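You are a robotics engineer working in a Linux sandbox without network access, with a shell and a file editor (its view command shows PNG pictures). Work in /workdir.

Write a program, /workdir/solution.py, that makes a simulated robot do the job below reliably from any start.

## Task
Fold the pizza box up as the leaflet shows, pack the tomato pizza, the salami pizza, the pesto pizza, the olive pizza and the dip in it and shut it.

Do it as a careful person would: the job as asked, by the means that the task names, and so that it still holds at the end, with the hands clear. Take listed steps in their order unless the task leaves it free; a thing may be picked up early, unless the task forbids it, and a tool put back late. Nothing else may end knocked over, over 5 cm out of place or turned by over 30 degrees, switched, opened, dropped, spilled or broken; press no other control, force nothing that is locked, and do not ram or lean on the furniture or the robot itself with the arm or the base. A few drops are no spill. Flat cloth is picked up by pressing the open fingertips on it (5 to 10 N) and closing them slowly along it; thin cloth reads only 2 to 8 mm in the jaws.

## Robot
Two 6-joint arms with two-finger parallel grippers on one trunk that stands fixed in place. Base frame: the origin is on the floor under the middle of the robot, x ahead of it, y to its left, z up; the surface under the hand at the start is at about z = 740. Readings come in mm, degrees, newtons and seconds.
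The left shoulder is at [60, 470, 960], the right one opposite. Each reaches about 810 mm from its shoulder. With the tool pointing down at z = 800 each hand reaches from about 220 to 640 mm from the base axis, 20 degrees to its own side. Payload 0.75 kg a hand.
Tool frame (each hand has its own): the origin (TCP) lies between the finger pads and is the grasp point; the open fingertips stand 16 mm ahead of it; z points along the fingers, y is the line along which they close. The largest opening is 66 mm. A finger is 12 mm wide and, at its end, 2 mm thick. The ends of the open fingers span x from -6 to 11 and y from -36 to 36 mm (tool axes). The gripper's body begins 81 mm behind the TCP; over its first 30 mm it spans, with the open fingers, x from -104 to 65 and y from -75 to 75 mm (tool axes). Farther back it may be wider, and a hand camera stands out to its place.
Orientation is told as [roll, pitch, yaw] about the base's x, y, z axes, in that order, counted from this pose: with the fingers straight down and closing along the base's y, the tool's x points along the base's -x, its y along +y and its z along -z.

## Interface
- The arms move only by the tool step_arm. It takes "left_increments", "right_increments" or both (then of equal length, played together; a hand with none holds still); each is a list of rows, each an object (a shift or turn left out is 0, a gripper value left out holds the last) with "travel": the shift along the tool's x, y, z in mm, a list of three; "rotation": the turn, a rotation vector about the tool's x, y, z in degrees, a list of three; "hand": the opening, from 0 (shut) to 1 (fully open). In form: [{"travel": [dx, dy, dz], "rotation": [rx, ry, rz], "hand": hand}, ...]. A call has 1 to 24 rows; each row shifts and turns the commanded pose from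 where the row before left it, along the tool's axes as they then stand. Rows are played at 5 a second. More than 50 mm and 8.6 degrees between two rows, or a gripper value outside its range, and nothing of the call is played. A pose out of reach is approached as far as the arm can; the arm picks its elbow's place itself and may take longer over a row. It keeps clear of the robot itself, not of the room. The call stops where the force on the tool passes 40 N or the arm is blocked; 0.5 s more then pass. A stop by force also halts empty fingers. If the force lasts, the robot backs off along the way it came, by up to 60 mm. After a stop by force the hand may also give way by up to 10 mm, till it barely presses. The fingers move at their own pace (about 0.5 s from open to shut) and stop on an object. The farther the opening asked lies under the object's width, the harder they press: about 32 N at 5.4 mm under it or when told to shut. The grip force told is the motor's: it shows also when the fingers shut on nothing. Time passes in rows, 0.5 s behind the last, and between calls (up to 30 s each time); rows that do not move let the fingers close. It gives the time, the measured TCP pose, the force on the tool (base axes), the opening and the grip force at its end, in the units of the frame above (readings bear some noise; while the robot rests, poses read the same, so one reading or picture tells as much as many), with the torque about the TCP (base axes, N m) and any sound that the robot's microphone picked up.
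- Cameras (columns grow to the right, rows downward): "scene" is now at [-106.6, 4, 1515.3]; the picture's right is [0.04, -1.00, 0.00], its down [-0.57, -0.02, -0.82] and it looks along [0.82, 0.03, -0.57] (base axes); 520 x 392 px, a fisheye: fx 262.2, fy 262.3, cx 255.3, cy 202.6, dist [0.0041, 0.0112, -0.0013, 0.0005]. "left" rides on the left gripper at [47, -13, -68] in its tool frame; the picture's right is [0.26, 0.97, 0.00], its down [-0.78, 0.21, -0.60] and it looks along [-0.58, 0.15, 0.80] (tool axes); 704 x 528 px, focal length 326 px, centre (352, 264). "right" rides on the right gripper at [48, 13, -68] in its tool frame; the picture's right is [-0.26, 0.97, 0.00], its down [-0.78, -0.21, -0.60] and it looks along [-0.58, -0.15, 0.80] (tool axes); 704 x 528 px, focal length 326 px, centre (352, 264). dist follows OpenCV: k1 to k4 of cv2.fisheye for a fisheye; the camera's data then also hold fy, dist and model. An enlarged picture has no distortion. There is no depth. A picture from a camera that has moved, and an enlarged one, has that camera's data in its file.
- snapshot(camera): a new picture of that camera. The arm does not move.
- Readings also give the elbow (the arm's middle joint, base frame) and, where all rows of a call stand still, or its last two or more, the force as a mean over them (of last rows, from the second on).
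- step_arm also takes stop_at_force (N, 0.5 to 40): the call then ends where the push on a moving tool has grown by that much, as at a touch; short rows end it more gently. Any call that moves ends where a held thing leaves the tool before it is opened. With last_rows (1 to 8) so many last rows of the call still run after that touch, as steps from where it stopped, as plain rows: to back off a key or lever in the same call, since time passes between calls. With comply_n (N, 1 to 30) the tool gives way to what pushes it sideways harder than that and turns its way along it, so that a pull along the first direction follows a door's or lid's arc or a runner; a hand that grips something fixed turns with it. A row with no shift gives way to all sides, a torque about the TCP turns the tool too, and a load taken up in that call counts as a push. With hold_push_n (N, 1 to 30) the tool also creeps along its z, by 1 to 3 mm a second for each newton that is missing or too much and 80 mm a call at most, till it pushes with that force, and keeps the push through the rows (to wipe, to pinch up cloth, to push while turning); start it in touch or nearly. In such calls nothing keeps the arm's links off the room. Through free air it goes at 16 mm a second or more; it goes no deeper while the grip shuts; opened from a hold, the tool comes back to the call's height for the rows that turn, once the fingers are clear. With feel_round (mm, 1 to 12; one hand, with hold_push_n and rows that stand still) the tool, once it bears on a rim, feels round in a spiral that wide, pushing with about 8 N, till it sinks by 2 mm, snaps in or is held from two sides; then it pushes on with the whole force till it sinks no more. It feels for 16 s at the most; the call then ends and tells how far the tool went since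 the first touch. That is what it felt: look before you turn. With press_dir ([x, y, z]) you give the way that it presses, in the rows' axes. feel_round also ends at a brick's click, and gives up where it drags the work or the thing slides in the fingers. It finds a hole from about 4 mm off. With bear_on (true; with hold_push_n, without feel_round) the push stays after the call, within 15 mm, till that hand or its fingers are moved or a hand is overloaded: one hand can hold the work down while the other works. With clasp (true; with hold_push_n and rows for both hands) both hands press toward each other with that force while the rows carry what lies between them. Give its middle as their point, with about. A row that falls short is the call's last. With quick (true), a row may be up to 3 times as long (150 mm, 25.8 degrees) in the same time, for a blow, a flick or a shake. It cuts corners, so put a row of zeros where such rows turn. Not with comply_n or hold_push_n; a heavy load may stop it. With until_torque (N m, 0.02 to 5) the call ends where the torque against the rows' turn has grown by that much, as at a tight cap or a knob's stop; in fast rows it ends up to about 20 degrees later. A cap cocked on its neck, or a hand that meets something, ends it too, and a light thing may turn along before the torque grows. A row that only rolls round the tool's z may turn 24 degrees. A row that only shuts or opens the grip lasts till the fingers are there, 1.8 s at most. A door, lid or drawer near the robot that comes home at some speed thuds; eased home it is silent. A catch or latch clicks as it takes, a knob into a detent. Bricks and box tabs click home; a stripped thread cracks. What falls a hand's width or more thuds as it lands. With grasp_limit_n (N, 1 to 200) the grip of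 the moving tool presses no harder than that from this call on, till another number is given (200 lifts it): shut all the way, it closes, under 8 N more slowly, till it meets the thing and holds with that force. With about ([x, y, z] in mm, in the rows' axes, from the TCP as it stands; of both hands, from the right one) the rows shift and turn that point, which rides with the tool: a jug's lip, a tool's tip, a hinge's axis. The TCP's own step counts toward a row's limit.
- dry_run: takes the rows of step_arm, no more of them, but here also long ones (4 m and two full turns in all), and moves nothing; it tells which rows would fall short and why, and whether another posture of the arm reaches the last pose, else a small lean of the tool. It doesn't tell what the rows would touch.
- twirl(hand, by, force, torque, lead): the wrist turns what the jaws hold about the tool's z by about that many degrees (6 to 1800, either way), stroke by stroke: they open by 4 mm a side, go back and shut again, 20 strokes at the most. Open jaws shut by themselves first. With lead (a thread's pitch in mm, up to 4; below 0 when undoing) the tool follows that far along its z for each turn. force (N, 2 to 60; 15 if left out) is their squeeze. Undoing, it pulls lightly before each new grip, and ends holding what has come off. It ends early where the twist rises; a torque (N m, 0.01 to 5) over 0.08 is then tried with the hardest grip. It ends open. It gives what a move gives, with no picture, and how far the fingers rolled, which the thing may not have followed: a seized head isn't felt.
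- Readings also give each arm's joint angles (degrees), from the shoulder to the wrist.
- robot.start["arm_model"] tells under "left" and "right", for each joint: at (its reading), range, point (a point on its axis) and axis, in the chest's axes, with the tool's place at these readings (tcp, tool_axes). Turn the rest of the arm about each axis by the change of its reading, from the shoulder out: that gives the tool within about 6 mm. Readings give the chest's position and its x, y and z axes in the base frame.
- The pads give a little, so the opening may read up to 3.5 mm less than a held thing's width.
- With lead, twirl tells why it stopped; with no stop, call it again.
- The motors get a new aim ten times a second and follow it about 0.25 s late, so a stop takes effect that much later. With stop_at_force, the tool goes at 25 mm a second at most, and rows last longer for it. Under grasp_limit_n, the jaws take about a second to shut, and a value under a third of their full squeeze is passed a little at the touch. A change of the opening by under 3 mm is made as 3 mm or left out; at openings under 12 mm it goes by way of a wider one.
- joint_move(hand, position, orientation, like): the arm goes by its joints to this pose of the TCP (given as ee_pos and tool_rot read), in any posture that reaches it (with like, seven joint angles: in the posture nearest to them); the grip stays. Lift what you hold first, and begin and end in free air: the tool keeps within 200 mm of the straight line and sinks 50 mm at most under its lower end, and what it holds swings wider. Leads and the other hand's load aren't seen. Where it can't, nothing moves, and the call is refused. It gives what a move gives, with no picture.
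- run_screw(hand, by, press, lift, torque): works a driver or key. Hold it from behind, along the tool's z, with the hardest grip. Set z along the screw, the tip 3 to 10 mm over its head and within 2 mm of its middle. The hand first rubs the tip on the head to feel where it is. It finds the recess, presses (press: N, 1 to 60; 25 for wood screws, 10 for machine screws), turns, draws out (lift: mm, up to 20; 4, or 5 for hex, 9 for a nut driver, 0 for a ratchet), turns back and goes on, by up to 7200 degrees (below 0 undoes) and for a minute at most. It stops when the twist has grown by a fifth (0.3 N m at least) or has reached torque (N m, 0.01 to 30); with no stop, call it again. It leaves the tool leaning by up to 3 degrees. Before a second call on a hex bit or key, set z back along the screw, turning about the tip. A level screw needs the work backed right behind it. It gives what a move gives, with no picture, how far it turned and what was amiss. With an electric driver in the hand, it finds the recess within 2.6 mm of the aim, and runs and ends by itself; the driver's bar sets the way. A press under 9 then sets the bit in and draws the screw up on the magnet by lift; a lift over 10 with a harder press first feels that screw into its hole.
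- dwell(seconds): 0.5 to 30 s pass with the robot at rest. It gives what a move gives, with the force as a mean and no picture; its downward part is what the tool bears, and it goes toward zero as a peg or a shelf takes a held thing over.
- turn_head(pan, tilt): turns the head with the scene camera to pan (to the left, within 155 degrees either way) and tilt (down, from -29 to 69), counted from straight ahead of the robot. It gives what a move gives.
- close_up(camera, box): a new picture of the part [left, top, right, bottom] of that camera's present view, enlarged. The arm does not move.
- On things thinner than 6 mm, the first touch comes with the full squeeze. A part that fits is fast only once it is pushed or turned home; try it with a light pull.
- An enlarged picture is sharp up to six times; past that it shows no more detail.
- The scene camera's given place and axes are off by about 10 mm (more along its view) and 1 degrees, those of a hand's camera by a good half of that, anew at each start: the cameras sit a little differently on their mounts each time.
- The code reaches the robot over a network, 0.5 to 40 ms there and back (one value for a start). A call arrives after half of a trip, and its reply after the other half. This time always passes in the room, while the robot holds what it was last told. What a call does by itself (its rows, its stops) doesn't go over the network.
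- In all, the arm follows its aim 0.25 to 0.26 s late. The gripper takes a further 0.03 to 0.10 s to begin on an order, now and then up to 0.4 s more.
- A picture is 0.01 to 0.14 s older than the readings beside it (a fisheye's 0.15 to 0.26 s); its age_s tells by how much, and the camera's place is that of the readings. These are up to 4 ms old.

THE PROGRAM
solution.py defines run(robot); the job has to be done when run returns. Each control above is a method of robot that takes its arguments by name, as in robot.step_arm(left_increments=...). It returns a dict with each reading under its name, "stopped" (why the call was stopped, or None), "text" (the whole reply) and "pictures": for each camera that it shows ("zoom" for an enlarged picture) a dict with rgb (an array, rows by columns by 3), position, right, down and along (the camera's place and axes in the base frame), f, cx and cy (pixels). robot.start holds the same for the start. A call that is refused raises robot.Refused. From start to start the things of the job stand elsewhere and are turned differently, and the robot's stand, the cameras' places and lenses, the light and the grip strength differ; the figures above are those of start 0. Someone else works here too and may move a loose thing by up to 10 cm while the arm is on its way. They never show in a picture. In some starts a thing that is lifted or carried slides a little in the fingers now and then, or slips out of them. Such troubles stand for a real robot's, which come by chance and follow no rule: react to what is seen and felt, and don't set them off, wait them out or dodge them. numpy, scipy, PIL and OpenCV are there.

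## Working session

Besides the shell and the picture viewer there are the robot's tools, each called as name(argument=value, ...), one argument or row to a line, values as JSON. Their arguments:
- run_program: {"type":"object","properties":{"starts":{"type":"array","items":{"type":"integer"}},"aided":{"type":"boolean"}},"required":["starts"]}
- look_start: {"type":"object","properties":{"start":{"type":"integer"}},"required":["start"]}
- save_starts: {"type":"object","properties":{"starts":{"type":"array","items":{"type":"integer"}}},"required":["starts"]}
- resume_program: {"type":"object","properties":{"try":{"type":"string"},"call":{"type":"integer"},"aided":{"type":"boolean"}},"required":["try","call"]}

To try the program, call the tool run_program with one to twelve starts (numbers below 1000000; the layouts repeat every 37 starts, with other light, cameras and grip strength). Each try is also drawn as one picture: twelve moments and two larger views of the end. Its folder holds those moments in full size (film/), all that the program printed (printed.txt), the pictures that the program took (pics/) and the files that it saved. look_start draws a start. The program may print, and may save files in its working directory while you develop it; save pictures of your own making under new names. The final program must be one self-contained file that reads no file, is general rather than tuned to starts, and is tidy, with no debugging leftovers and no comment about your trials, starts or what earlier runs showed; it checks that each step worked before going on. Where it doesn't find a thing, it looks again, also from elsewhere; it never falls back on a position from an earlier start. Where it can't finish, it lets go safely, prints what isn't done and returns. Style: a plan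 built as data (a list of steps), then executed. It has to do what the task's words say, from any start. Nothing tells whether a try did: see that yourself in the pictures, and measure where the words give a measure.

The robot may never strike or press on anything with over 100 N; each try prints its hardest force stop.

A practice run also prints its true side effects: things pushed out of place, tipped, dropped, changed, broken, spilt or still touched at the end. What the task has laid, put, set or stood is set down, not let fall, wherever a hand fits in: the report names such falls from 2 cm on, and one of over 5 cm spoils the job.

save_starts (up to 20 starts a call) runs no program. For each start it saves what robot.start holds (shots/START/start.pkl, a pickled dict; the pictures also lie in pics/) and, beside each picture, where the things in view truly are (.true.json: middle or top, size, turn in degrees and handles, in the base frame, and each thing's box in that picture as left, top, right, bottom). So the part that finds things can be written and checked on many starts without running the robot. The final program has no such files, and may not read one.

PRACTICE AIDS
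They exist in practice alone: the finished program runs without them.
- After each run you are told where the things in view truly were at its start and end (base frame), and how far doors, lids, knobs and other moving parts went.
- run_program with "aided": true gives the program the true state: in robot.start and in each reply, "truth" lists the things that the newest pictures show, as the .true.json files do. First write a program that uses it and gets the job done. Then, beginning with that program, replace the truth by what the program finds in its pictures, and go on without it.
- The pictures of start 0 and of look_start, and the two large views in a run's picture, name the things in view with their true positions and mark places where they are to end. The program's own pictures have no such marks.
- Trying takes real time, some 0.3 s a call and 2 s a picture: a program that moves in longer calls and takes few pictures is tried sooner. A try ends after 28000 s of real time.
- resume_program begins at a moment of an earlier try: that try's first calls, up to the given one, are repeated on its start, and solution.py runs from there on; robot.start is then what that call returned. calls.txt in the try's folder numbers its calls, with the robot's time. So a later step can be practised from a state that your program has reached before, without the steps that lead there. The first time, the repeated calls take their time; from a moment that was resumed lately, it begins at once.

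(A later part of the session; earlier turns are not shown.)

```bash
cd /workdir; ls; wc -l src/*; cat build.py; cat dev/footer.py; cat ed.py; cat lg.sh
```

```text
all5.pkl
all6.pkl
build.py
cal0.pkl
cal0b.pkl
cal1.py
cal2.py
cal3.py
cal4.py
ck
design.py
dev
ed.py
fr.py
fr2.py
geo.py
gv.py
hook_id.py
last.sh
lay.py
lg.sh
lib0.py
m.png
m10.png
m11.png
m2.png
m9.png
mock.py
mont.py
mosaic.npy
pics
poses20.npy
rect.py
runs
shots
solution.py
src
st.py
start0
summ.py
sv.py
t1.py
t10.py
t11.py
t12.py
t13.py
t14.py
t15.py
t16.py
t17.py
t18.py
t19.py
t2.py
t20.py
t21.py
t3.py
t4.py
t5.py
t6.py
t7.py
t8.py
t9.py
vt.py
  206 src/a_geometry.py
  189 src/b_servo.py
  312 src/c_vision.py
  317 src/d_cell.py
  493 src/e_folding.py
  113 src/f_lid.py
   87 src/z_plan.py
 1717 total
#!/usr/bin/env python3
"""build.py final | build.py [stop=NAME] [resume=RUN:START:CALL] [hook=FILE]"""
import sys,glob,re
opt=dict(a.split('=',1) if '=' in a else (a,1) for a in sys.argv[1:])
parts=[re.sub(r'^from [a-z]_\w+ import \*\n','',open(f).read(),flags=re.M).strip('\n') for f in sorted(glob.glob('/workdir/src/*.py'))]
s='\n\n\n'.join(parts)+'\n'
if 'final' not in opt:
    ck=None
    if 'resume' in opt:
        r,st,c=opt['resume'].split(':'); ck=glob.glob(f'/workdir/runs/{int(r):03d}_start{st}/ck_{c}.pkl')[0]; print(ck)
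    s+=open('/workdir/dev/footer.py').read()+f"STOP_AT = {opt.get('stop')!r}\nRESUME = {ck!r}\nMAX_TRIES = {opt.get('tries', 9)}\n"
    if 'hook' in opt: s+=open(opt['hook']).read()
open('/workdir/solution.py','w').write(s); compile(s,'solution.py','exec'); print(len(s.split('\n')),'lines')


# ======================= development only
import pickle as _pk, time as _time, traceback as _tb
np.set_printoptions(precision=1, suppress=True, linewidth=220)
_D = dict(n=0, truth={}, log=None, t0=_time.time(), step=0)
_NAMES = {'far side': 'right side', 'near side': 'left side', 'far front ear': 'right front ear', 'near front ear': 'left front ear',
          'far back ear': 'right back ear', 'near back ear': 'left back ear', 'far wing': 'right lid wing', 'near wing': 'left lid wing', 'flap': 'lid flap'}
_ab = lambda n: ''.join(w[0] for w in n.split()) if ' ' in n else n
def LOG(*a):
    print(_D['n'], *a, file=_D['log'], flush=True)
def _true(name):
    t = _D['truth'].get(_NAMES.get(name, name)); return t['now'] if t and 'now' in t else np.nan
def _state(all=False):
    out = []
    for n in CREASES:
        v = _true(n)
        if np.isfinite(v) and (abs(v - _D.setdefault('last', {}).get(n, 0)) > 0.8 or (all and abs(v) > 0.8)): out.append(f'{_ab(n)}={v:.0f}'); _D['last'][n] = v
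    b = _D['truth'].get('pizza box')
    if b:
        key = (*b['centre'], b['yaw'], b['tilt'])
        if key != _D.get('lastbox') or all: out.append('box' + ','.join(f'{x:.0f}' for x in key))
        _D['lastbox'] = key
    for n in ('tomato pizza', 'salami pizza', 'pesto pizza', 'olive pizza', 'dip'):
        b = _D['truth'].get(n)
        if b:
            key = (*b['centre'], b['yaw'], b['tilt'])
            if key != _D.get('last' + n, key): out.append(n[:3] + ','.join(f'{x:.0f}' for x in key))
            _D['last' + n] = key
    return ' '.join(out)
_call = Body.call
def _logged_call(self, name, **kw):
    _D['n'] += 1
    try: r = _call(self, name, **kw)
    except Trouble as t: LOG(name, 'REFUSED', str(t)[:200]); raise
    for t in r.get('truth') or []: _D['truth'][t['name'].replace('pizza box ', '')] = t
    if name in ('step_arm', 'dwell'):
        hands = [h for h in SIDE if h + '_increments' in kw]
        who = [f.name for f in _tb.extract_stack()[:-1] if f.name not in ('play', 'move', 'move_both', 'call', 'wait', '<lambda>')][-1]
        LOG(who, *[f"{h[0]}:e{self.arms[h].error()} F{self.arms[h].force.round()} w{self.arms[h].width} g{self.arms[h].squeeze}" for h in hands], _state(),
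            *[x[:160] for x in r['text'].split('\n') if x.startswith('heard')], (r['stopped'] or '')[:120])
    return r
Body.call = _logged_call
_look = Cell.look
def _logged_look(self, watched=(), hands=()):
    fit = _look(self, watched, hands); b = _D['truth'].get('pizza box'); B = self.box.frame
    d = f"d{B[:2, 3] - b['centre'][:2]} {yaw_of(B) - b['yaw']:.1f}" if b else ''
    names = [n for g in watched for n in g]
    LOG('LOOK', f'{B[:3, 3]} {yaw_of(B):.1f}', d, f'm{fit.matched.sum()}/{fit.missing.sum():.0f} rms{fit.rms:.2f}',
        *[f'{_ab(n)}={self.box.angles[n]:.1f}({_true(n):.0f})' for n in CREASES if n in names or abs(self.box.angles[n] - _true(n)) > 2.5])
    return fit
Cell.look = _logged_look
Cell.__getstate__ = lambda self: {k: v for k, v in self.__dict__.items() if k != 'robot'}
_attempt = attempt
def attempt(cell, step):
    i = [s.name for s in PLAN].index(step.name)
    if step.name.startswith(STOP_AT or '#'): raise Trouble('stop here')
    arms = {h: a.__dict__ for h, a in cell.arms.items()}
    state = {k: v for k, v in cell.__dict__.items() if k not in ('robot', 'arms', 'box')}
    _pk.dump((i, _D['n'], {k: v for k, v in _D.items() if k != 'log'}, state, arms, cell.box.__dict__), open(f"ck_{_D['n']}.pkl", 'wb'))
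    n0 = _D['n']; LOG('==== ATTEMPT', step.name, _state(True))
    _attempt(cell, step)
    names = [n for g in step.watch for n in g]
    LOG('==== RESULT', n0, step.name[:24], *[f'{_ab(n)}={cell.box.angles[n]:.0f}({_true(n):.0f})' for n in names], 'ok' if step.done(cell) else '', f"t{_time.time() - _D['t0']:.0f}")
def run(robot):
    _D['log'] = open('log.txt', 'w'); cell, first = Cell(robot), 0
    for t in robot.start.get('truth') or []: _D['truth'][t['name'].replace('pizza box ', '')] = t
    if RESUME:
        first, _, d, state, arms, box = _pk.load(open(RESUME, 'rb')); _D.update(d); cell.__dict__.update(state); cell.box.__dict__.update(box)
        for h in arms: cell.arms[h].__dict__.update(arms[h])
        _D['t0'] = _time.time()
    to_do = [s._replace(tries=min(s.tries, MAX_TRIES)) if s.name.startswith(("roll", "raise the back", "fold the flap", "shut", "pack")) else s for s in PLAN[first:]]
    try:
        HOOK(cell)
        while to_do and carry_out(cell, to_do[0]): to_do.pop(0)
    except Trouble as trouble: print(f'{to_do[0].name}: {trouble}')
    except Exception: print(_tb.format_exc()[-900:])
    LOG('END', _state(True))
    print('calls', _D['n'], 'first not done:', to_do[0].name if to_do else None)
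def HOOK(cell): pass
def sub(f,a,b):
    f='/workdir/src/'+[n for n in __import__('os').listdir('/workdir/src') if n.startswith(f) and n.endswith('.py')][0]
    s=open(f).read(); assert s.count(a)==1,(f,a[:60],s.count(a)); open(f,'w').write(s.replace(a,b))
def cut(f,a,b,new):
    """replace from the start of a up to the start of b (None: the end)"""
    f='/workdir/src/'+[n for n in __import__('os').listdir('/workdir/src') if n.startswith(f) and n.endswith('.py')][0]
    s=open(f).read(); assert s.count(a)==1,(f,a[:60],s.count(a)); i=s.index(a); j=len(s) if b is None else s.index(b,i)
    open(f,'w').write(s[:i]+new+s[j:])
#!/bin/bash
# lg.sh RUN START [pattern] : the log without travel lines
f=$(ls -d /workdir/runs/$(printf %03d $1)_start$2*/ | head -1)log.txt
if [ -z "$3" ]; then grep -v "^[0-9]* \(travel\|withdraw\|settle\|turn_head\)" $f | cut -c1-${W:-140}; else grep "$3" $f | cut -c1-${W:-140}; fi
```

```bash
cd /workdir; cat src/a_geometry.py src/b_servo.py
```

```text
"""Folds a pizza box as its leaflet shows, packs four pizzas and a dip in it and shuts it.

Lengths are in mm, angles in degrees and forces in N. Poses are 4 x 4 matrices in the base frame.
The box frame has its origin on the table under the middle of the box's floor; v runs from the
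front wall to the lid, u across (away from the robot), z up.
"""
from collections import namedtuple
from functools import partial
from itertools import product

import cv2
import numpy as np
from scipy.optimize import least_squares
from scipy.spatial.transform import Rotation

inv = np.linalg.inv
norm = np.linalg.norm
TABLE = 740.0
EX, EY, EZ = np.eye(3)
ZERO = np.zeros(3)


# ---------------------------------------------------------------------------- geometry

def sind(a):
    return np.sin(np.radians(a))


def cosd(a):
    return np.cos(np.radians(a))


def atand(y, x):
    return np.degrees(np.arctan2(y, x))


def unit(v):
    return np.asarray(v, float) / max(norm(v), 1e-9)


def ray(a):
    return np.array([cosd(a), sind(a)])


def span(a, b, step):
    """Values from a to b, both included, less than step apart."""
    return np.linspace(a, b, int(abs(b - a) / step) + 2)


def rx(a):
    c, s = cosd(a), sind(a)
    return np.array([[1, 0, 0], [0, c, -s], [0, s, c]])


def ry(a):
    c, s = cosd(a), sind(a)
    return np.array([[c, 0, s], [0, 1, 0], [-s, 0, c]])


def rz(a):
    c, s = cosd(a), sind(a)
    return np.array([[c, -s, 0], [s, c, 0], [0, 0, 1]])


def rotation(vector):
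    return cv2.Rodrigues(np.radians(np.asarray(vector, float)))[0]


def rotation_vector(R):
    return Rotation.from_matrix(R).as_rotvec(degrees=True)


def pose(R, p):
    T = np.eye(4)
    T[:3, :3], T[:3, 3] = R, p
    return T


def shift(*p):
    return pose(np.eye(3), p)


def up(T, dz):
    return shift(0, 0, dz) @ T


def back(T, d):
    """The tool drawn back along its own axis."""
    return T @ shift(0, 0, -d)


def twist(x):
    return pose(rotation(x[:3]), x[3:6])


def twist_of(T):
    return np.append(np.degrees(cv2.Rodrigues(T[:3, :3])[0]), T[:3, 3])


def about(point, axis, angle):
    R = rotation(unit(axis) * angle)
    return pose(R, point - R @ np.asarray(point, float))


def on_table(x, y, yaw):
    return pose(rz(yaw), [x, y, TABLE])


def yaw_of(T):
    return atand(T[1, 0], T[0, 0])


def apply(T, points):
    return np.asarray(points, float) @ T[:3, :3].T + T[:3, 3]


def axes(z, y):
    """The rotation with this z axis whose y axis is nearest to y."""
    x = unit(np.cross(y, z))
    return np.column_stack([x, np.cross(unit(z), x), unit(z)])


def between(A, B, t):
    return pose(A[:3, :3] @ rotation(t * rotation_vector(A[:3, :3].T @ B[:3, :3])), A[:3, 3] + t * (B[:3, 3] - A[:3, 3]))


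def steps_between(A, B, mm, degrees):
    return int(max(norm(B[:3, 3] - A[:3, 3]) / mm, norm(rotation_vector(A[:3, :3].T @ B[:3, :3])) / degrees)) + 1


# ---------------------------------------------------------------------------- the arms

SIDE = {'left': -1, 'right': 1}
OTHER = {'left': 'right', 'right': 'left'}
DOWN = np.diag([-1.0, 1.0, -1.0])
TIP = np.array([2.5, 0.0, 16.5])
LIMITS = np.array([[-175, 175], [-104, 70], [2, 178], [-175, 175], [-105, 126], [-175, 175]])


class Trouble(Exception):
    """Something did not go as planned; the step is taken up again from what the cameras then show."""


def tool_at(R, point, tip=TIP):
    """The tool pose with these axes that has the tool point `tip` at `point`."""
    return pose(R, point - R @ np.asarray(tip, float))


def leaning(hand, lean, yaw=0):
    """The axes of a tool that points down, turned by `yaw`, and then leans toward its own arm's side."""
    return rx(lean * SIDE[hand]) @ rz(yaw) @ DOWN


def low_tip(R, y=0.0):
    """The corner of a fingertip that touches a level surface first."""
    return TIP + [5 * np.clip(-8 * R[2, 0], -1, 1), y, 0]


def shoulder(hand):
    return np.array([60.0, -470.0 * SIDE[hand], 960.0])


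def chain(hand, q):
    """The tool's pose, and a point on and the direction of each joint's axis."""
    s, root = SIDE[hand], shoulder(hand)
    A = rz(s * q[0])
    B = A @ ry(q[1])
    C = B @ ry(q[2])
    D = C @ rz(s * q[3])
    E = D @ ry(q[4])
    F = E @ rz(s * q[5])
    elbow = root + B @ [60, 0, 300]
    wrist = elbow + 300 * C[:, 2]
    return (pose(F, wrist + 200 * F[:, 2]), np.array([root, root, elbow, wrist, wrist, wrist]),
            np.array([s * EZ, A[:, 1], A[:, 1], s * C[:, 2], D[:, 1], s * E[:, 2]]))


def forward(hand, q):
    return chain(hand, q)[0]


def inverse(hand, T, near=None):
    """The joint angles for a tool pose, with the wrist bent the usual way or as in `near`; None if out of reach."""
    s, upper = SIDE[hand], np.hypot(60, 300)
    w = T[:3, 3] - 200 * T[:3, 2] - shoulder(hand)
    c = (w @ w - upper ** 2 - 300 ** 2) / (600 * upper)
    if abs(c) > 1:
        return None
    bend, crank, heading = np.degrees(np.arccos(c)), atand(60, 300), atand(w[1], w[0])
    lift = atand(np.hypot(w[0], w[1]), w[2]) - atand(300 * sind(bend), upper + 300 * c)
    M = (rz(heading) @ ry(lift + bend)).T @ T[:3, :3]
    options = [np.array([s * heading, lift - crank, bend + crank, s * atand(g * M[1, 2], g * M[0, 2]),
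                         g * np.degrees(np.arccos(np.clip(M[2, 2], -1, 1))), s * atand(g * M[2, 1], -g * M[2, 0])])
               for g in (1, -1)]
    return options[0] if near is None else min(options, key=lambda q: abs(q - near).sum())


def margin(hand, poses):
    """How many degrees the arm keeps from its limits and its singular postures along these poses."""
    qs = [inverse(hand, T) for T in poses]
    if any(q is None for q in qs):
        return -99.0
    qs = np.array(qs)
    if len(qs) > 1 and abs(np.diff(qs, axis=0)).max() > 90:
        return -50.0
    return min((qs - LIMITS[:, 0]).min(), (LIMITS[:, 1] - qs).min(), qs[:, 2].min() - 25, qs[:, 4].min() - 8)
from a_geometry import *


# ---------------------------------------------------------------------------- driving soft joints

OPEN = 66.0
STIFFNESS = np.array([2.9, 3.4, 6.7, 1.1, 2.4, 1.0])  # N m per degree
# Degrees that each joint sags: per N m of the upper arm, the forearm, the hand's length and its width, and always.
SAG = np.array([[0, 0, 0, 0, 0], [0.336, 0.223, 0.253, -0.033, 0.1], [0, 0.076, -0.05, 0.02, 0.14],
                [0, 0, 0.45, -0.02, -0.03], [0, 0, 0.3, -0.03, 0], [0, 0, 0, -0.13, 0.03]])
# Degrees that friction holds each joint back: always, and per N m of load.
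FRICTION = np.array([[0.11, 0], [0.4, 0.107], [0.37, 0], [0.12, 0], [0.21, 0], [0.12, 0]])

# One fifth of a second of motion: where the tool shall be, the opening, and the force it shall exert. None keeps the last.
Row = namedtuple('Row', 'pose width push', defaults=(None, None))


def sag_and_friction(hand, q):
    T, points, spins = chain(hand, q)
    levers = np.array([points[2] - points[1], points[3] - points[2], 100 * T[:3, 2], 100 * T[:3, 0]])
    torques = spins @ np.cross(levers, [0, 0, -0.0098]).T
    torques[2:, 0] = torques[3:, 1] = 0
    return (SAG[:, :4] * torques).sum(1) + SAG[:, 4], FRICTION[:, 0] + FRICTION[:, 1] * abs(torques @ [1.9, 1.3, 1, -0.15])


class Arm:
    """One arm: how its readings map to the room, and what it has been told."""

    def __init__(self, hand, reply):
        self.hand, self.offsets, self.base, self.mount = hand, np.zeros(6), np.eye(4), None
        self.read(reply)
        self.restart(self.reading, known=False)

    def read(self, reply):
        R = Rotation.from_euler('xyz', reply[self.hand + '_tool_rot'], degrees=True).as_matrix() @ DOWN
        self.reading = pose(R, reply[self.hand + '_ee_pos'])
        angles = np.delete(reply[self.hand + '_joint angles'], 2)
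        exact = inverse(self.hand, self.reading, angles)
        self.q = exact if exact is not None and abs(exact - angles).max() < 3 else angles
        self.width, self.squeeze = reply[self.hand + '_width'], reply[self.hand + '_grasp_force']
        self.force = np.array(reply[self.hand + '_force'])

    def restart(self, command, known):
        """Take the arm to have this command; after a stop it is known only roughly."""
        self.command, self.known, self.aimed, self.goal = command, known, self.q.copy(), self.tool()
        self.sense, self.lead, self.push = np.zeros(6), np.zeros(6), ZERO

    def tool(self):
        """Where the tool truly is."""
        return self.base @ forward(self.hand, self.q + self.offsets)

    def error(self):
        return apply(self.tool(), TIP) - apply(self.goal, TIP)

    def joints(self, T):
        q = inverse(self.hand, inv(self.base) @ T, self.aimed + self.offsets)
        if q is None:
            raise Trouble(f'out of the {self.hand} hand\'s reach')
        return q - self.offsets

    def as_read(self, T):
        """What the readings tell when the tool is truly at T."""
        q = inverse(self.hand, inv(self.base) @ T)
        return T if q is None else forward(self.hand, q - self.offsets)

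    def aim(self, T, push):
        """The command that brings the tool to T against sag and friction and makes it push."""
        q = self.joints(T)
        if push is not None:
            self.push = np.array(push, float)
        _, points, spins = chain(self.hand, q)
        lead = np.cross(spins, apply(T, TIP) - points) @ self.push / 1000 / STIFFNESS
        # Friction keeps its last sense in free air. Under a firm push it fades as soon as a joint stands.
        if norm(self.push) > 9:
            self.sense = 0.85 * np.clip((q - self.aimed) / 0.1, -1, 1)
        else:
            self.sense = np.clip(self.sense + (q - self.aimed + 0.3 * (lead - self.lead)) / 0.04, -1, 1)
        self.aimed, self.lead, self.goal = q, lead, T
        sag, friction = sag_and_friction(self.hand, q)
        return forward(self.hand, q + lead + self.sense * friction - sag)


def line(start, poses, width=None, push=ZERO, mm=25, degrees=7):
    """Rows that lead straight from pose to pose."""
    rows = []
    for T in poses:
        n = steps_between(start, T, mm, degrees)
        rows += [Row(between(start, T, (i + 1) / n), width, push) for i in range(n)]
        start = T
    return rows


class Body:
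    """The robot's controls, with both arms kept track of."""

    def __init__(self, robot):
        self.robot, self.clicks = robot, 0
        self.arms = {hand: Arm(hand, robot.start) for hand in SIDE}

    def call(self, name, **arguments):
        try:
            reply = getattr(self.robot, name)(**arguments)
        except self.robot.Refused as refusal:
            raise Trouble(f'{name} was refused: {refusal}') from None
        if 'left_ee_pos' in reply:
            for arm in self.arms.values():
                arm.read(reply)
        self.clicks += sum(text.count('click') for text in reply['text'].split('\n') if text.startswith('heard'))
        return reply

    def wait(self, seconds):
        self.call('dwell', seconds=seconds)

    def increments(self, paths):
        """The paths as step_arm takes them, and for each of its rows the path's row that it serves."""
        rows, serves = {hand: [] for hand in paths}, []
        for i in range(max(map(len, paths.values()))):
            moves, n = {}, 1
            for hand, path in paths.items():
                arm, row = self.arms[hand], path[min(i, len(path) - 1)]
                before, pushed = arm.command, norm(arm.push)
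                if i < len(path):
                    arm.command = arm.aim(row.pose, row.push)
                moves[hand] = before, arm.command, row.width
                n = max(n, steps_between(before, arm.command, 48, 8.4), int(np.ceil((norm(arm.push) - pushed) / 4.1)))
            for hand, (A, B, width) in moves.items():
                for k in range(n):
                    step = inv(between(A, B, k / n)) @ between(A, B, (k + 1) / n)
                    grip = {} if width is None else {'hand': float(np.clip(width / OPEN, 0, 1))}
                    rows[hand].append({'travel': step[:3, 3].tolist(), 'rotation': rotation_vector(step[:3, :3]).tolist(), **grip})
            serves += [i] * n
        return rows, serves

    def play(self, paths, squeeze=None, carrying=False):
        """Plays rows for one hand or both. Card that slips from the jaws ends nothing, unless it was being carried."""
        for hand, path in paths.items():
            for row in path:
                self.arms[hand].joints(row.pose)
        rows, serves = self.increments(paths)
        size = -(-len(serves) // -(-len(serves) // 24))
        limit = {} if squeeze is None else {'grasp_limit_n': squeeze}
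        for i in range(0, len(serves), size):
            reply = self.call('step_arm', **{hand + '_increments': part[i:i + size] for hand, part in rows.items()}, **limit)
            why = reply['stopped'] or ' '.join(text for text in reply['text'].split('\n') if 'out of reach' in text)
            if why:
                pressing = {hand: [Row(arm.goal, None, arm.push)] for hand, arm in self.arms.items() if arm.push.any()}
                self.lose_track(SIDE if reply['stopped'] else paths)
                if carrying or 'held thing' not in why:
                    raise Trouble(why)
                done = serves[min(i + int(why.split()[3]), len(serves)) - 1]
                return self.play({**pressing, **{hand: path[min(done, len(path) - 1):] for hand, path in paths.items()}}, squeeze)

    def lose_track(self, hands):
        """After a stop both arms are held up where they are, and press no more."""
        for hand in hands:
            arm = self.arms[hand]
            arm.restart(forward(hand, arm.q - sag_and_friction(hand, arm.q)[0]), known=False)

    def regain_track(self, hand):
        """A joint move to where the arm is makes its command known again. It must be in free air."""
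        arm = self.arms[hand]
        T = arm.reading
        angles = Rotation.from_matrix(T[:3, :3] @ DOWN).as_euler('xyz', degrees=True)
        self.call('joint_move', hand=hand, position=T[:3, 3].tolist(), orientation=angles.tolist(), like=np.insert(arm.q, 2, 0).tolist())
        arm.restart(T, known=True)

    def move(self, hand, poses, width=None, within=None, mm=25, **options):
        """Through free air, straight from pose to pose; with `within`, till the fingertips are that near to the last."""
        self.play({hand: line(self.arms[hand].goal, poses, width, mm=mm)}, **options)
        if within:
            self.settle(hand, within, **options)

    def move_both(self, poses, width=None):
        """Both hands in step, each through its poses."""
        paths = {hand: [] for hand in poses}
        for stage in zip(*poses.values()):
            starts = [paths[hand][-1].pose if paths[hand] else self.arms[hand].goal for hand in poses]
            n = max(steps_between(A, B, 25, 7) for A, B in zip(starts, stage))
            for hand, A, B in zip(poses, starts, stage):
                paths[hand] += [Row(between(A, B, (i + 1) / n), width, ZERO) for i in range(n)]
        self.play(paths)

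    def settle(self, hand, within, **options):
        """Nudges the joints that are off and lets the others rest."""
        arm = self.arms[hand]
        for _ in range(3):
            if norm(arm.error()) > within:
                arm.sense = np.clip((arm.aimed - arm.q) / 0.25, -1, 1)
                self.play({hand: [Row(arm.goal)]}, **options)
```

```bash
cd /workdir; cat src/c_vision.py
```

```text
from a_geometry import *


# ---------------------------------------------------------------------------- the blank

def mirrored(points):
    return [(-u, v) for u, v in points]


def both_halves(points):
    return points + mirrored(points[::-1])


def blank_panels():
    """name: (the panel it hangs on, a point of the crease, the crease's axis, outline, cut edges), all lying flat."""
    def middle(parent, v, edge, free_end=False):
        cuts = [both_halves(edge)] if free_end else [edge, mirrored(edge)]
        return parent, (0, v, 1.5), np.sign(v) * EX, both_halves(edge), cuts

    panels = {
        'floor': (None, ZERO, EZ, both_halves([(86.5, -91.7), (86.5, 91.5)]), []),
        'front wall': middle('floor', -91.7, [(88, -91.7), (88, -141.8)]),
        'wall top': middle('front wall', -141.8, [(84.5, -141.8), (84.5, -148.4)]),
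        'inner wall': middle('wall top', -148.4, [(83.9, -148.4), (81.1, -196.4), (66, -196.4), (64, -199.5), (32, -199.5), (30, -196.4)], True),
        'back wall': middle('floor', 91.5, [(86.5, 91.5), (86.5, 141.5)]),
        'lid': ('back wall', (0, 141.5, 1.5), EX, both_halves([(82.1, 141.5), (82.1, 314.8)]), []),
        'flap': middle('lid', 314.8, [(77.2, 314.8), (65.2, 356.4)], True),
    }
    side = [(86.5, -88.3), (136.5, -88.3), (136.5, 88.3), (86.5, 88.3)]
    front_ear = [(89.6, -88.3), (89.6, -148), (124, -148), (134.5, -129), (134.5, -88.3)]
    back_ear = [(89.4, 88.3), (89.4, 146.1), (124, 146.1), (134.5, 127), (134.5, 88.3)]
    wing = [(82.1, 147.5), (91, 150.7), (100.3, 157.1), (110.6, 169.3), (123.8, 194.6), (123.8, 292.1), (82.1, 308.6)]
    for name, s, put in (('far', 1, list), ('near', -1, mirrored)):
        panels[name + ' side'] = ('floor', (s * 86.5, 0, 1.5), -s * EY, put(side), [put(side[1:3])])
        panels[name + ' front ear'] = (name + ' side', (0, -88.3, 1.5), -EX, put(front_ear), [put(front_ear)])
        panels[name + ' back ear'] = (name + ' side', (0, 88.3, 1.5), EX, put(back_ear), [put(back_ear)])
        panels[name + ' wing'] = ('lid', (s * 82.1, 0, 1.5), -s * EY, put(wing), [put(wing)])
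    return panels


PANELS = blank_panels()


def edge_samples():
    """Points along the cut edges and creases: each with its outward normal, its panel and the panel that hangs there."""
    samples = []
    for name, (parent, _, _, outline, cuts) in PANELS.items():
        edges = [(a, b, 4.0, name, '') for cut in cuts for a, b in zip(cut, cut[1:])]
        for a, b, step, owner, hung in edges + [(outline[0], outline[-1], 6.0, parent, name)] * bool(parent):
            a, length, d = np.array(a), norm(np.subtract(b, a)), unit(np.subtract(b, a))
            n = np.array([d[1], -d[0]])
            n *= np.sign(n @ (a - np.mean(outline, axis=0))) * (-1 if hung else 1)
            if length > 9:
                samples += [([*(a + t * d), 1.5], [*n, 0], owner, hung) for t in np.linspace(3, length - 3, int(length / step))]
    return map(np.array, zip(*samples))


def half_planes(outline):
    hull = cv2.convexHull(np.float32(outline))[:, 0].astype(float)
    d = np.roll(hull, -1, axis=0) - hull
    n = np.column_stack([d[:, 1], -d[:, 0]]) / norm(d, axis=1)[:, None]
    return n, (n * hull).sum(1)


def lineage(name):
    return [name] + lineage(PANELS[name][0]) if name else []


EDGE_POINTS, EDGE_NORMALS, EDGE_OWNERS, EDGE_HUNG = edge_samples()
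OWNED = {name: EDGE_OWNERS == name for name in PANELS}
HUNG = {name: EDGE_HUNG == name for name in PANELS}
CARRIED = {name: np.array([name in lineage(owner) for owner in EDGE_OWNERS]) for name in PANELS}
BOUNDS = {name: half_planes(panel[3]) for name, panel in PANELS.items()}
CREASES = [name for name in PANELS if name != 'floor']


def carried_by(groups):
    """Which edge samples move with the creases named in these groups."""
    return sum((CARRIED[name] for group in groups for name in group), np.zeros(len(EDGE_POINTS))) > 0


class Box:
    """Where the box lies and how far each crease is folded."""

    def __init__(self, frame, angles=None):
        self.frame = frame
        self.angles = dict(angles or dict.fromkeys(PANELS, 0.0))

    def folded(self, changes):
        return Box(self.frame, {**self.angles, **changes})

    def panels(self):
        """For each panel, the map from the flat blank to where it now is."""
        frames = {None: self.frame}
        for name, (parent, point, axis, _, _) in PANELS.items():
            frames[name] = frames[parent] @ about(point, axis, self.angles[name])
        del frames[None]
        return frames

    def edges(self):
        """Where the edge samples are."""
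        points = np.zeros_like(EDGE_POINTS)
        for name, T in self.panels().items():
            points[OWNED[name]] = apply(T, EDGE_POINTS[OWNED[name]])
        return points

    def distance(self, points):
        """How far each point is from the card."""
        gaps = []
        for name, T in self.panels().items():
            p = apply(inv(T), points)
            gaps.append(np.hypot(np.maximum((p[:, :2] @ BOUNDS[name][0].T - BOUNDS[name][1]).max(1), 0), p[:, 2] - 1.5) - 1.5)
        return np.min(gaps, axis=0)

    def edges_seen_from(self, eye):
        """The rims of the faces turned to the eye: points, outward normals, directions, how squarely each face is seen, and which show."""
        frames = self.panels()
        points, normals, faces, onward = (np.zeros_like(EDGE_POINTS) for _ in range(4))
        for name, T in frames.items():
            own, R = OWNED[name], T[:3, :3]
            points[own], normals[own], faces[own] = apply(T, EDGE_POINTS[own]), EDGE_NORMALS[own] @ R.T, R[:, 2]
            onward[HUNG[name]] = EDGE_NORMALS[HUNG[name]] @ R.T
        along, sight = np.cross(faces, normals), (eye - points) / norm(eye - points, axis=1)[:, None]
        facing, across = (sight * faces).sum(1), np.cross(along, sight)
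        across *= (np.sign((across * normals).sum(1)) / norm(across, axis=1))[:, None]
        crease, faces = EDGE_HUNG != '', np.sign(facing)[:, None] * faces
        end_on = ~crease & (abs(facing) <= 0.12) & ((sight * normals).sum(1) > 0.5)
        seen = end_on | (abs(facing) > 0.12) & (~crease | ((across * onward).sum(1) < -0.12))
        normals[crease], normals[end_on] = across[crease], -faces[end_on]
        points += 1.5 * np.where(crease[:, None], across, faces)
        for name, T in frames.items():
            e, p = apply(inv(T), eye) - 1.5 * EZ, apply(inv(T), points) - 1.5 * EZ
            behind = seen & (p[:, 2] * e[2] < 0) & ~OWNED[name] & ~HUNG[name]
            hit = e[:2] + (p[behind, :2] - e[:2]) * (e[2] / (e[2] - p[behind, 2]))[:, None]
            seen[behind] = (hit @ BOUNDS[name][0].T - BOUNDS[name][1]).max(1) > 2.5
        return points, normals, along, abs(facing), seen


# ---------------------------------------------------------------------------- pictures

def stated_camera(picture):
    R = np.column_stack([picture['right'], picture['down'], picture['along']])
    return pose(Rotation.from_matrix(R).as_matrix(), picture['position'])


def sample(image, xy):
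    """The image at pixel positions of any shape; nan outside."""
    flat = np.float32(xy).reshape(-1, xy.shape[-2], 2) - 0.5
    values = cv2.remap(image, flat, None, cv2.INTER_LINEAR, borderValue=[np.nan] * 4)
    return values.reshape(xy.shape[:-1] + image.shape[2:])


class View:
    """A picture and the camera's pose. Card is told from wood and from its own brown cut edges by being bluer."""

    def __init__(self, picture, camera):
        self.camera, self.f, self.centre = camera, picture['f'], np.array([picture['cx'], picture['cy']])
        self.rgb = cv2.GaussianBlur(np.float32(picture['rgb']), (0, 0), 0.7)
        self.warmth, self.fields = np.log((self.rgb[..., 0] + 8) / (self.rgb[..., 2] + 8)), {}

    def project(self, points):
        """Pixel positions and depths."""
        q = apply(inv(self.camera), points)
        return self.centre + self.f * q[..., :2] / np.maximum(q[..., 2:], 1), q[..., 2]

    def rims(self, box):
        """The card's edges that should show: which, their places, pixels, outward pixel normals, pixels per mm,
        and where bare wood shows in place of the card."""
        points, normals, along, facing, seen = box.edges_seen_from(self.camera[:3, 3])
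        xy, depth = self.project(points)
        seen &= (depth > 25) & (xy > 4).all(1) & (xy < np.array(self.rgb.shape[1::-1]) - 4).all(1)
        points, xy = points[seen], xy[seen]
        t = self.project(points + along[seen])[0] - xy
        n = np.column_stack([-t[:, 1], t[:, 0]]) / (norm(t, axis=1)[:, None] + 1e-9)
        n *= np.sign((n * (self.project(points + normals[seen])[0] - xy)).sum(1))[:, None]
        inside = sample(self.warmth, self.project(np.vstack([points - 5 * normals[seen], box.frame[:3, 3]]))[0])
        bare = (inside[:len(xy)] > np.nanpercentile(np.append(inside, 0), 25) + 0.55) & (facing[seen] > 0.25)
        return np.flatnonzero(seen), points, xy, n, self.f / depth[seen], bare

    def edge_field(self, blur):
        """A blurred vector field that points from card to wood across each such edge."""
        blur = 2.0 ** np.round(np.log2(np.clip(blur, 1, 16)))
        if not self.fields:
            dimming, warming = (np.dstack(np.gradient(m)[::-1]) for m in (-np.log(self.rgb[..., 2] + 8), self.warmth))
            strength = np.sqrt(np.maximum((dimming * warming).sum(2), 0))
            self.fields[0] = dimming * (np.clip(strength - 0.02, 0, 0.1) / (norm(dimming, axis=2) + 1e-6))[..., None]
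        if blur not in self.fields:
            self.fields[blur] = cv2.GaussianBlur(self.fields[0], (0, 0), blur) * blur
        return self.fields[blur]

    def find_edges(self, xy, n, radius):
        """How far along each normal the card ends (nan where no such edge is within the radius)."""
        reach = int(2 * radius.max()) + 1
        s = np.arange(-reach - 8, reach + 9) / 2
        line = sample(self.rgb, xy[:, None] + n[:, None] * s[:, None]) + 8
        blue, warmth = line[..., 2], np.log(line[..., 0] / line[..., 2])
        card = np.nanpercentile(np.append(warmth[:, :reach + 4], 0), 20)
        k = np.arange(8, len(s) - 8)
        inside = (warmth[:, k - 4] + warmth[:, k - 7]) / 2
        slope = np.nan_to_num((blue[:, k - 1] - blue[:, k + 1]) / blue[:, k - 4])
        good = ((inside < card + 0.42) & (np.fmax(warmth[:, k + 3], warmth[:, k + 7]) > inside + 0.1)
                & (blue[:, k + 3] < 0.8 * blue[:, k - 4]) & (abs(s[k]) <= radius[:, None]))
        good[:, 1:-1] &= (slope[:, 1:-1] >= slope[:, 2:]) & (slope[:, 1:-1] >= slope[:, :-2])
        good[:, [0, -1]] = False
        score = good * np.minimum(slope, 0.2) * (1 - 0.5 * abs(s[k]) / radius[:, None])
        best, row = score.argmax(1), np.arange(len(xy))
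        a, b, c = (slope[row, np.clip(best + i, 0, len(k) - 1)] for i in (-1, 0, 1))
        offset = s[k][best] + 0.25 * (a - c) / np.minimum(a - 2 * b + c, -1e-6)
        return np.where(score[row, best] > 0.03, offset, np.nan)


def agreement(view, box, blur_mm, moves=None, among=None):
    """How well the box's edges lie on card edges; with `moves`, once for the box under each of those maps."""
    index, points, xy, n, scale, bare = view.rims(box)
    keep = np.ones(len(index), bool) if among is None else among[index]
    if keep.sum() < 2:
        return 0.0
    if moves is not None:
        keep[1::2] = False
        xy = view.project(np.einsum('kij,nj->kni', moves[:, :3, :3], points[keep]) + moves[:, None, :3, 3])[0]
    else:
        xy = xy[keep]
    field = view.edge_field(blur_mm * np.median(scale[keep]))
    outward = np.nan_to_num((sample(field, xy) * n[keep]).sum(-1))
    return (outward if moves is not None else np.where(bare[keep], -0.05, np.maximum(outward, -0.4 * outward))).sum(-1)


def search_place(views, box, reach, turn, step, among=None):
    """The box slid on the table by up to `reach` and turned by up to `turn` to where it fits best."""
    grid = np.arange(-reach, reach + 0.1, step)
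    moves = np.tile(np.eye(4), (len(grid) ** 2, 1, 1))
    moves[:, :2, 3] = np.stack(np.meshgrid(grid, grid), -1).reshape(-1, 2)
    found = []
    for yaw in span(-turn, turn, step / 3):
        turned = Box(box.frame @ about([0, 70, 0], EZ, yaw), box.angles)
        score = sum(agreement(view, turned, 0.7 * step, moves, among) for view in views) + np.zeros(len(moves))
        found.append((score.max(), moves[score.argmax()] @ turned.frame))
    return Box(max(found, key=lambda f: f[0])[1], box.angles)


def search_angles(views, box, ranges, among):
    """The box with these creases at the angles within their ranges that fit best; in doubt, the expected ones win."""
    step = {name: 60 / (10 + np.sqrt(CARRIED[name].sum())) * len(ranges) for name in ranges}
    expected = box.angles

    def merit(option):
        surprise = norm([option.angles[name] - expected[name] for name in ranges])
        return sum(agreement(view, option, blur, among=among) for view in views) - 0.6 * min(surprise / 30, 1)

    for blur in (1.5 * len(ranges), 1.5):
        box = max((box.folded(dict(zip(ranges, angles))) for angles in product(*(span(*ranges[name], step[name]) for name in ranges))), key=merit)
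        ranges = {name: (box.angles[name] - step[name], box.angles[name] + step[name]) for name in ranges}
        step = {name: step[name] / 2.5 for name in ranges}
    return box


ON_TABLE = (0.01, 0.01, 5, 15, 15, 0.01)


class Fit:
    """Draws a box onto the edges in the views. `loose` gives the doubt in its turns and shifts and `creases` in its angles."""

    def __init__(self, views, box, loose, creases=None, radii=(8, 5, 3, 2, 1.5, 1.5), among=None):
        creases = creases or {}
        self.among = np.ones(len(EDGE_POINTS), bool) if among is None else among
        prior = 1 / np.array([*loose, *creases.values()]) ** 2
        total = np.zeros(len(prior))
        self.box = box
        for radius in radii:
            J, r = self.measure(views, list(creases), radius)
            step = np.zeros(len(prior))
            for scale in (radius, radius / 2, radius / 4, radius / 4):
                w = 1 / (1 + ((r - J @ step) / scale) ** 2) / (4 * scale) ** 2
                self.information = J.T @ (J * w[:, None])
                step = np.linalg.solve(self.information + np.diag(prior), J.T @ (w * r) - prior * total)
            total += step
            self.box = Box(self.box.frame @ twist(step), self.box.angles)
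            for name, turn in zip(creases, step[6:]):
                self.box.angles[name] += turn
        doubt = np.sqrt(np.diag(inv(self.information + np.diag(prior))))
        self.doubt, self.crease_doubt = doubt[:6], dict(zip(creases, doubt[6:]))
        close = abs(r - J @ step) < 0.9
        self.matched = np.bincount(self.index[close], minlength=len(EDGE_POINTS))
        self.rms = np.sqrt(np.mean(np.append((r - J @ step)[close], 0.5) ** 2))

    def measure(self, views, creases, radius):
        """How far the edges found lie from the model's, in mm, and how that changes with the box's pose and angles."""
        B, frames = self.box.frame, self.box.panels()
        rows, gaps, found = [np.zeros((0, 6 + len(creases)))], [[]], [np.zeros(0, int)]
        self.missing = np.zeros(len(EDGE_POINTS))
        for view in views:
            index, points, xy, n, scale, bare = view.rims(self.box)
            if not len(index):
                continue
            offset = view.find_edges(xy, n, np.clip(radius * scale, 1.8, 45))
            ok = np.isfinite(offset) & self.among[index]
            self.missing[index[bare & ~ok & self.among[index]]] += 1
            index, points, xy, n, scale = index[ok], points[ok], xy[ok], n[ok], scale[ok]
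            across = np.column_stack([n, -((xy - view.centre) * n).sum(1) / view.f]) @ view.camera[:3, :3].T
            columns = [np.radians(np.cross(points - B[:3, 3], across) @ B[:3, :3]), across @ B[:3, :3]]
            for name in creases:
                point, axis = apply(frames[name], PANELS[name][1]), frames[name][:3, :3] @ PANELS[name][2]
                columns.append(np.radians(np.cross(points - point, across) @ axis) * CARRIED[name][index])
            rows.append(np.column_stack(columns))
            gaps.append(offset[ok] / scale)
            found.append(index)
        self.index = np.concatenate(found)
        return np.vstack(rows), np.concatenate(gaps)

    def sound(self, least):
        """Enough edges were found, and hardly any is missing where bare table shows."""
        return self.matched.sum() >= least and self.missing.sum() < 0.15 * self.matched.sum()
```

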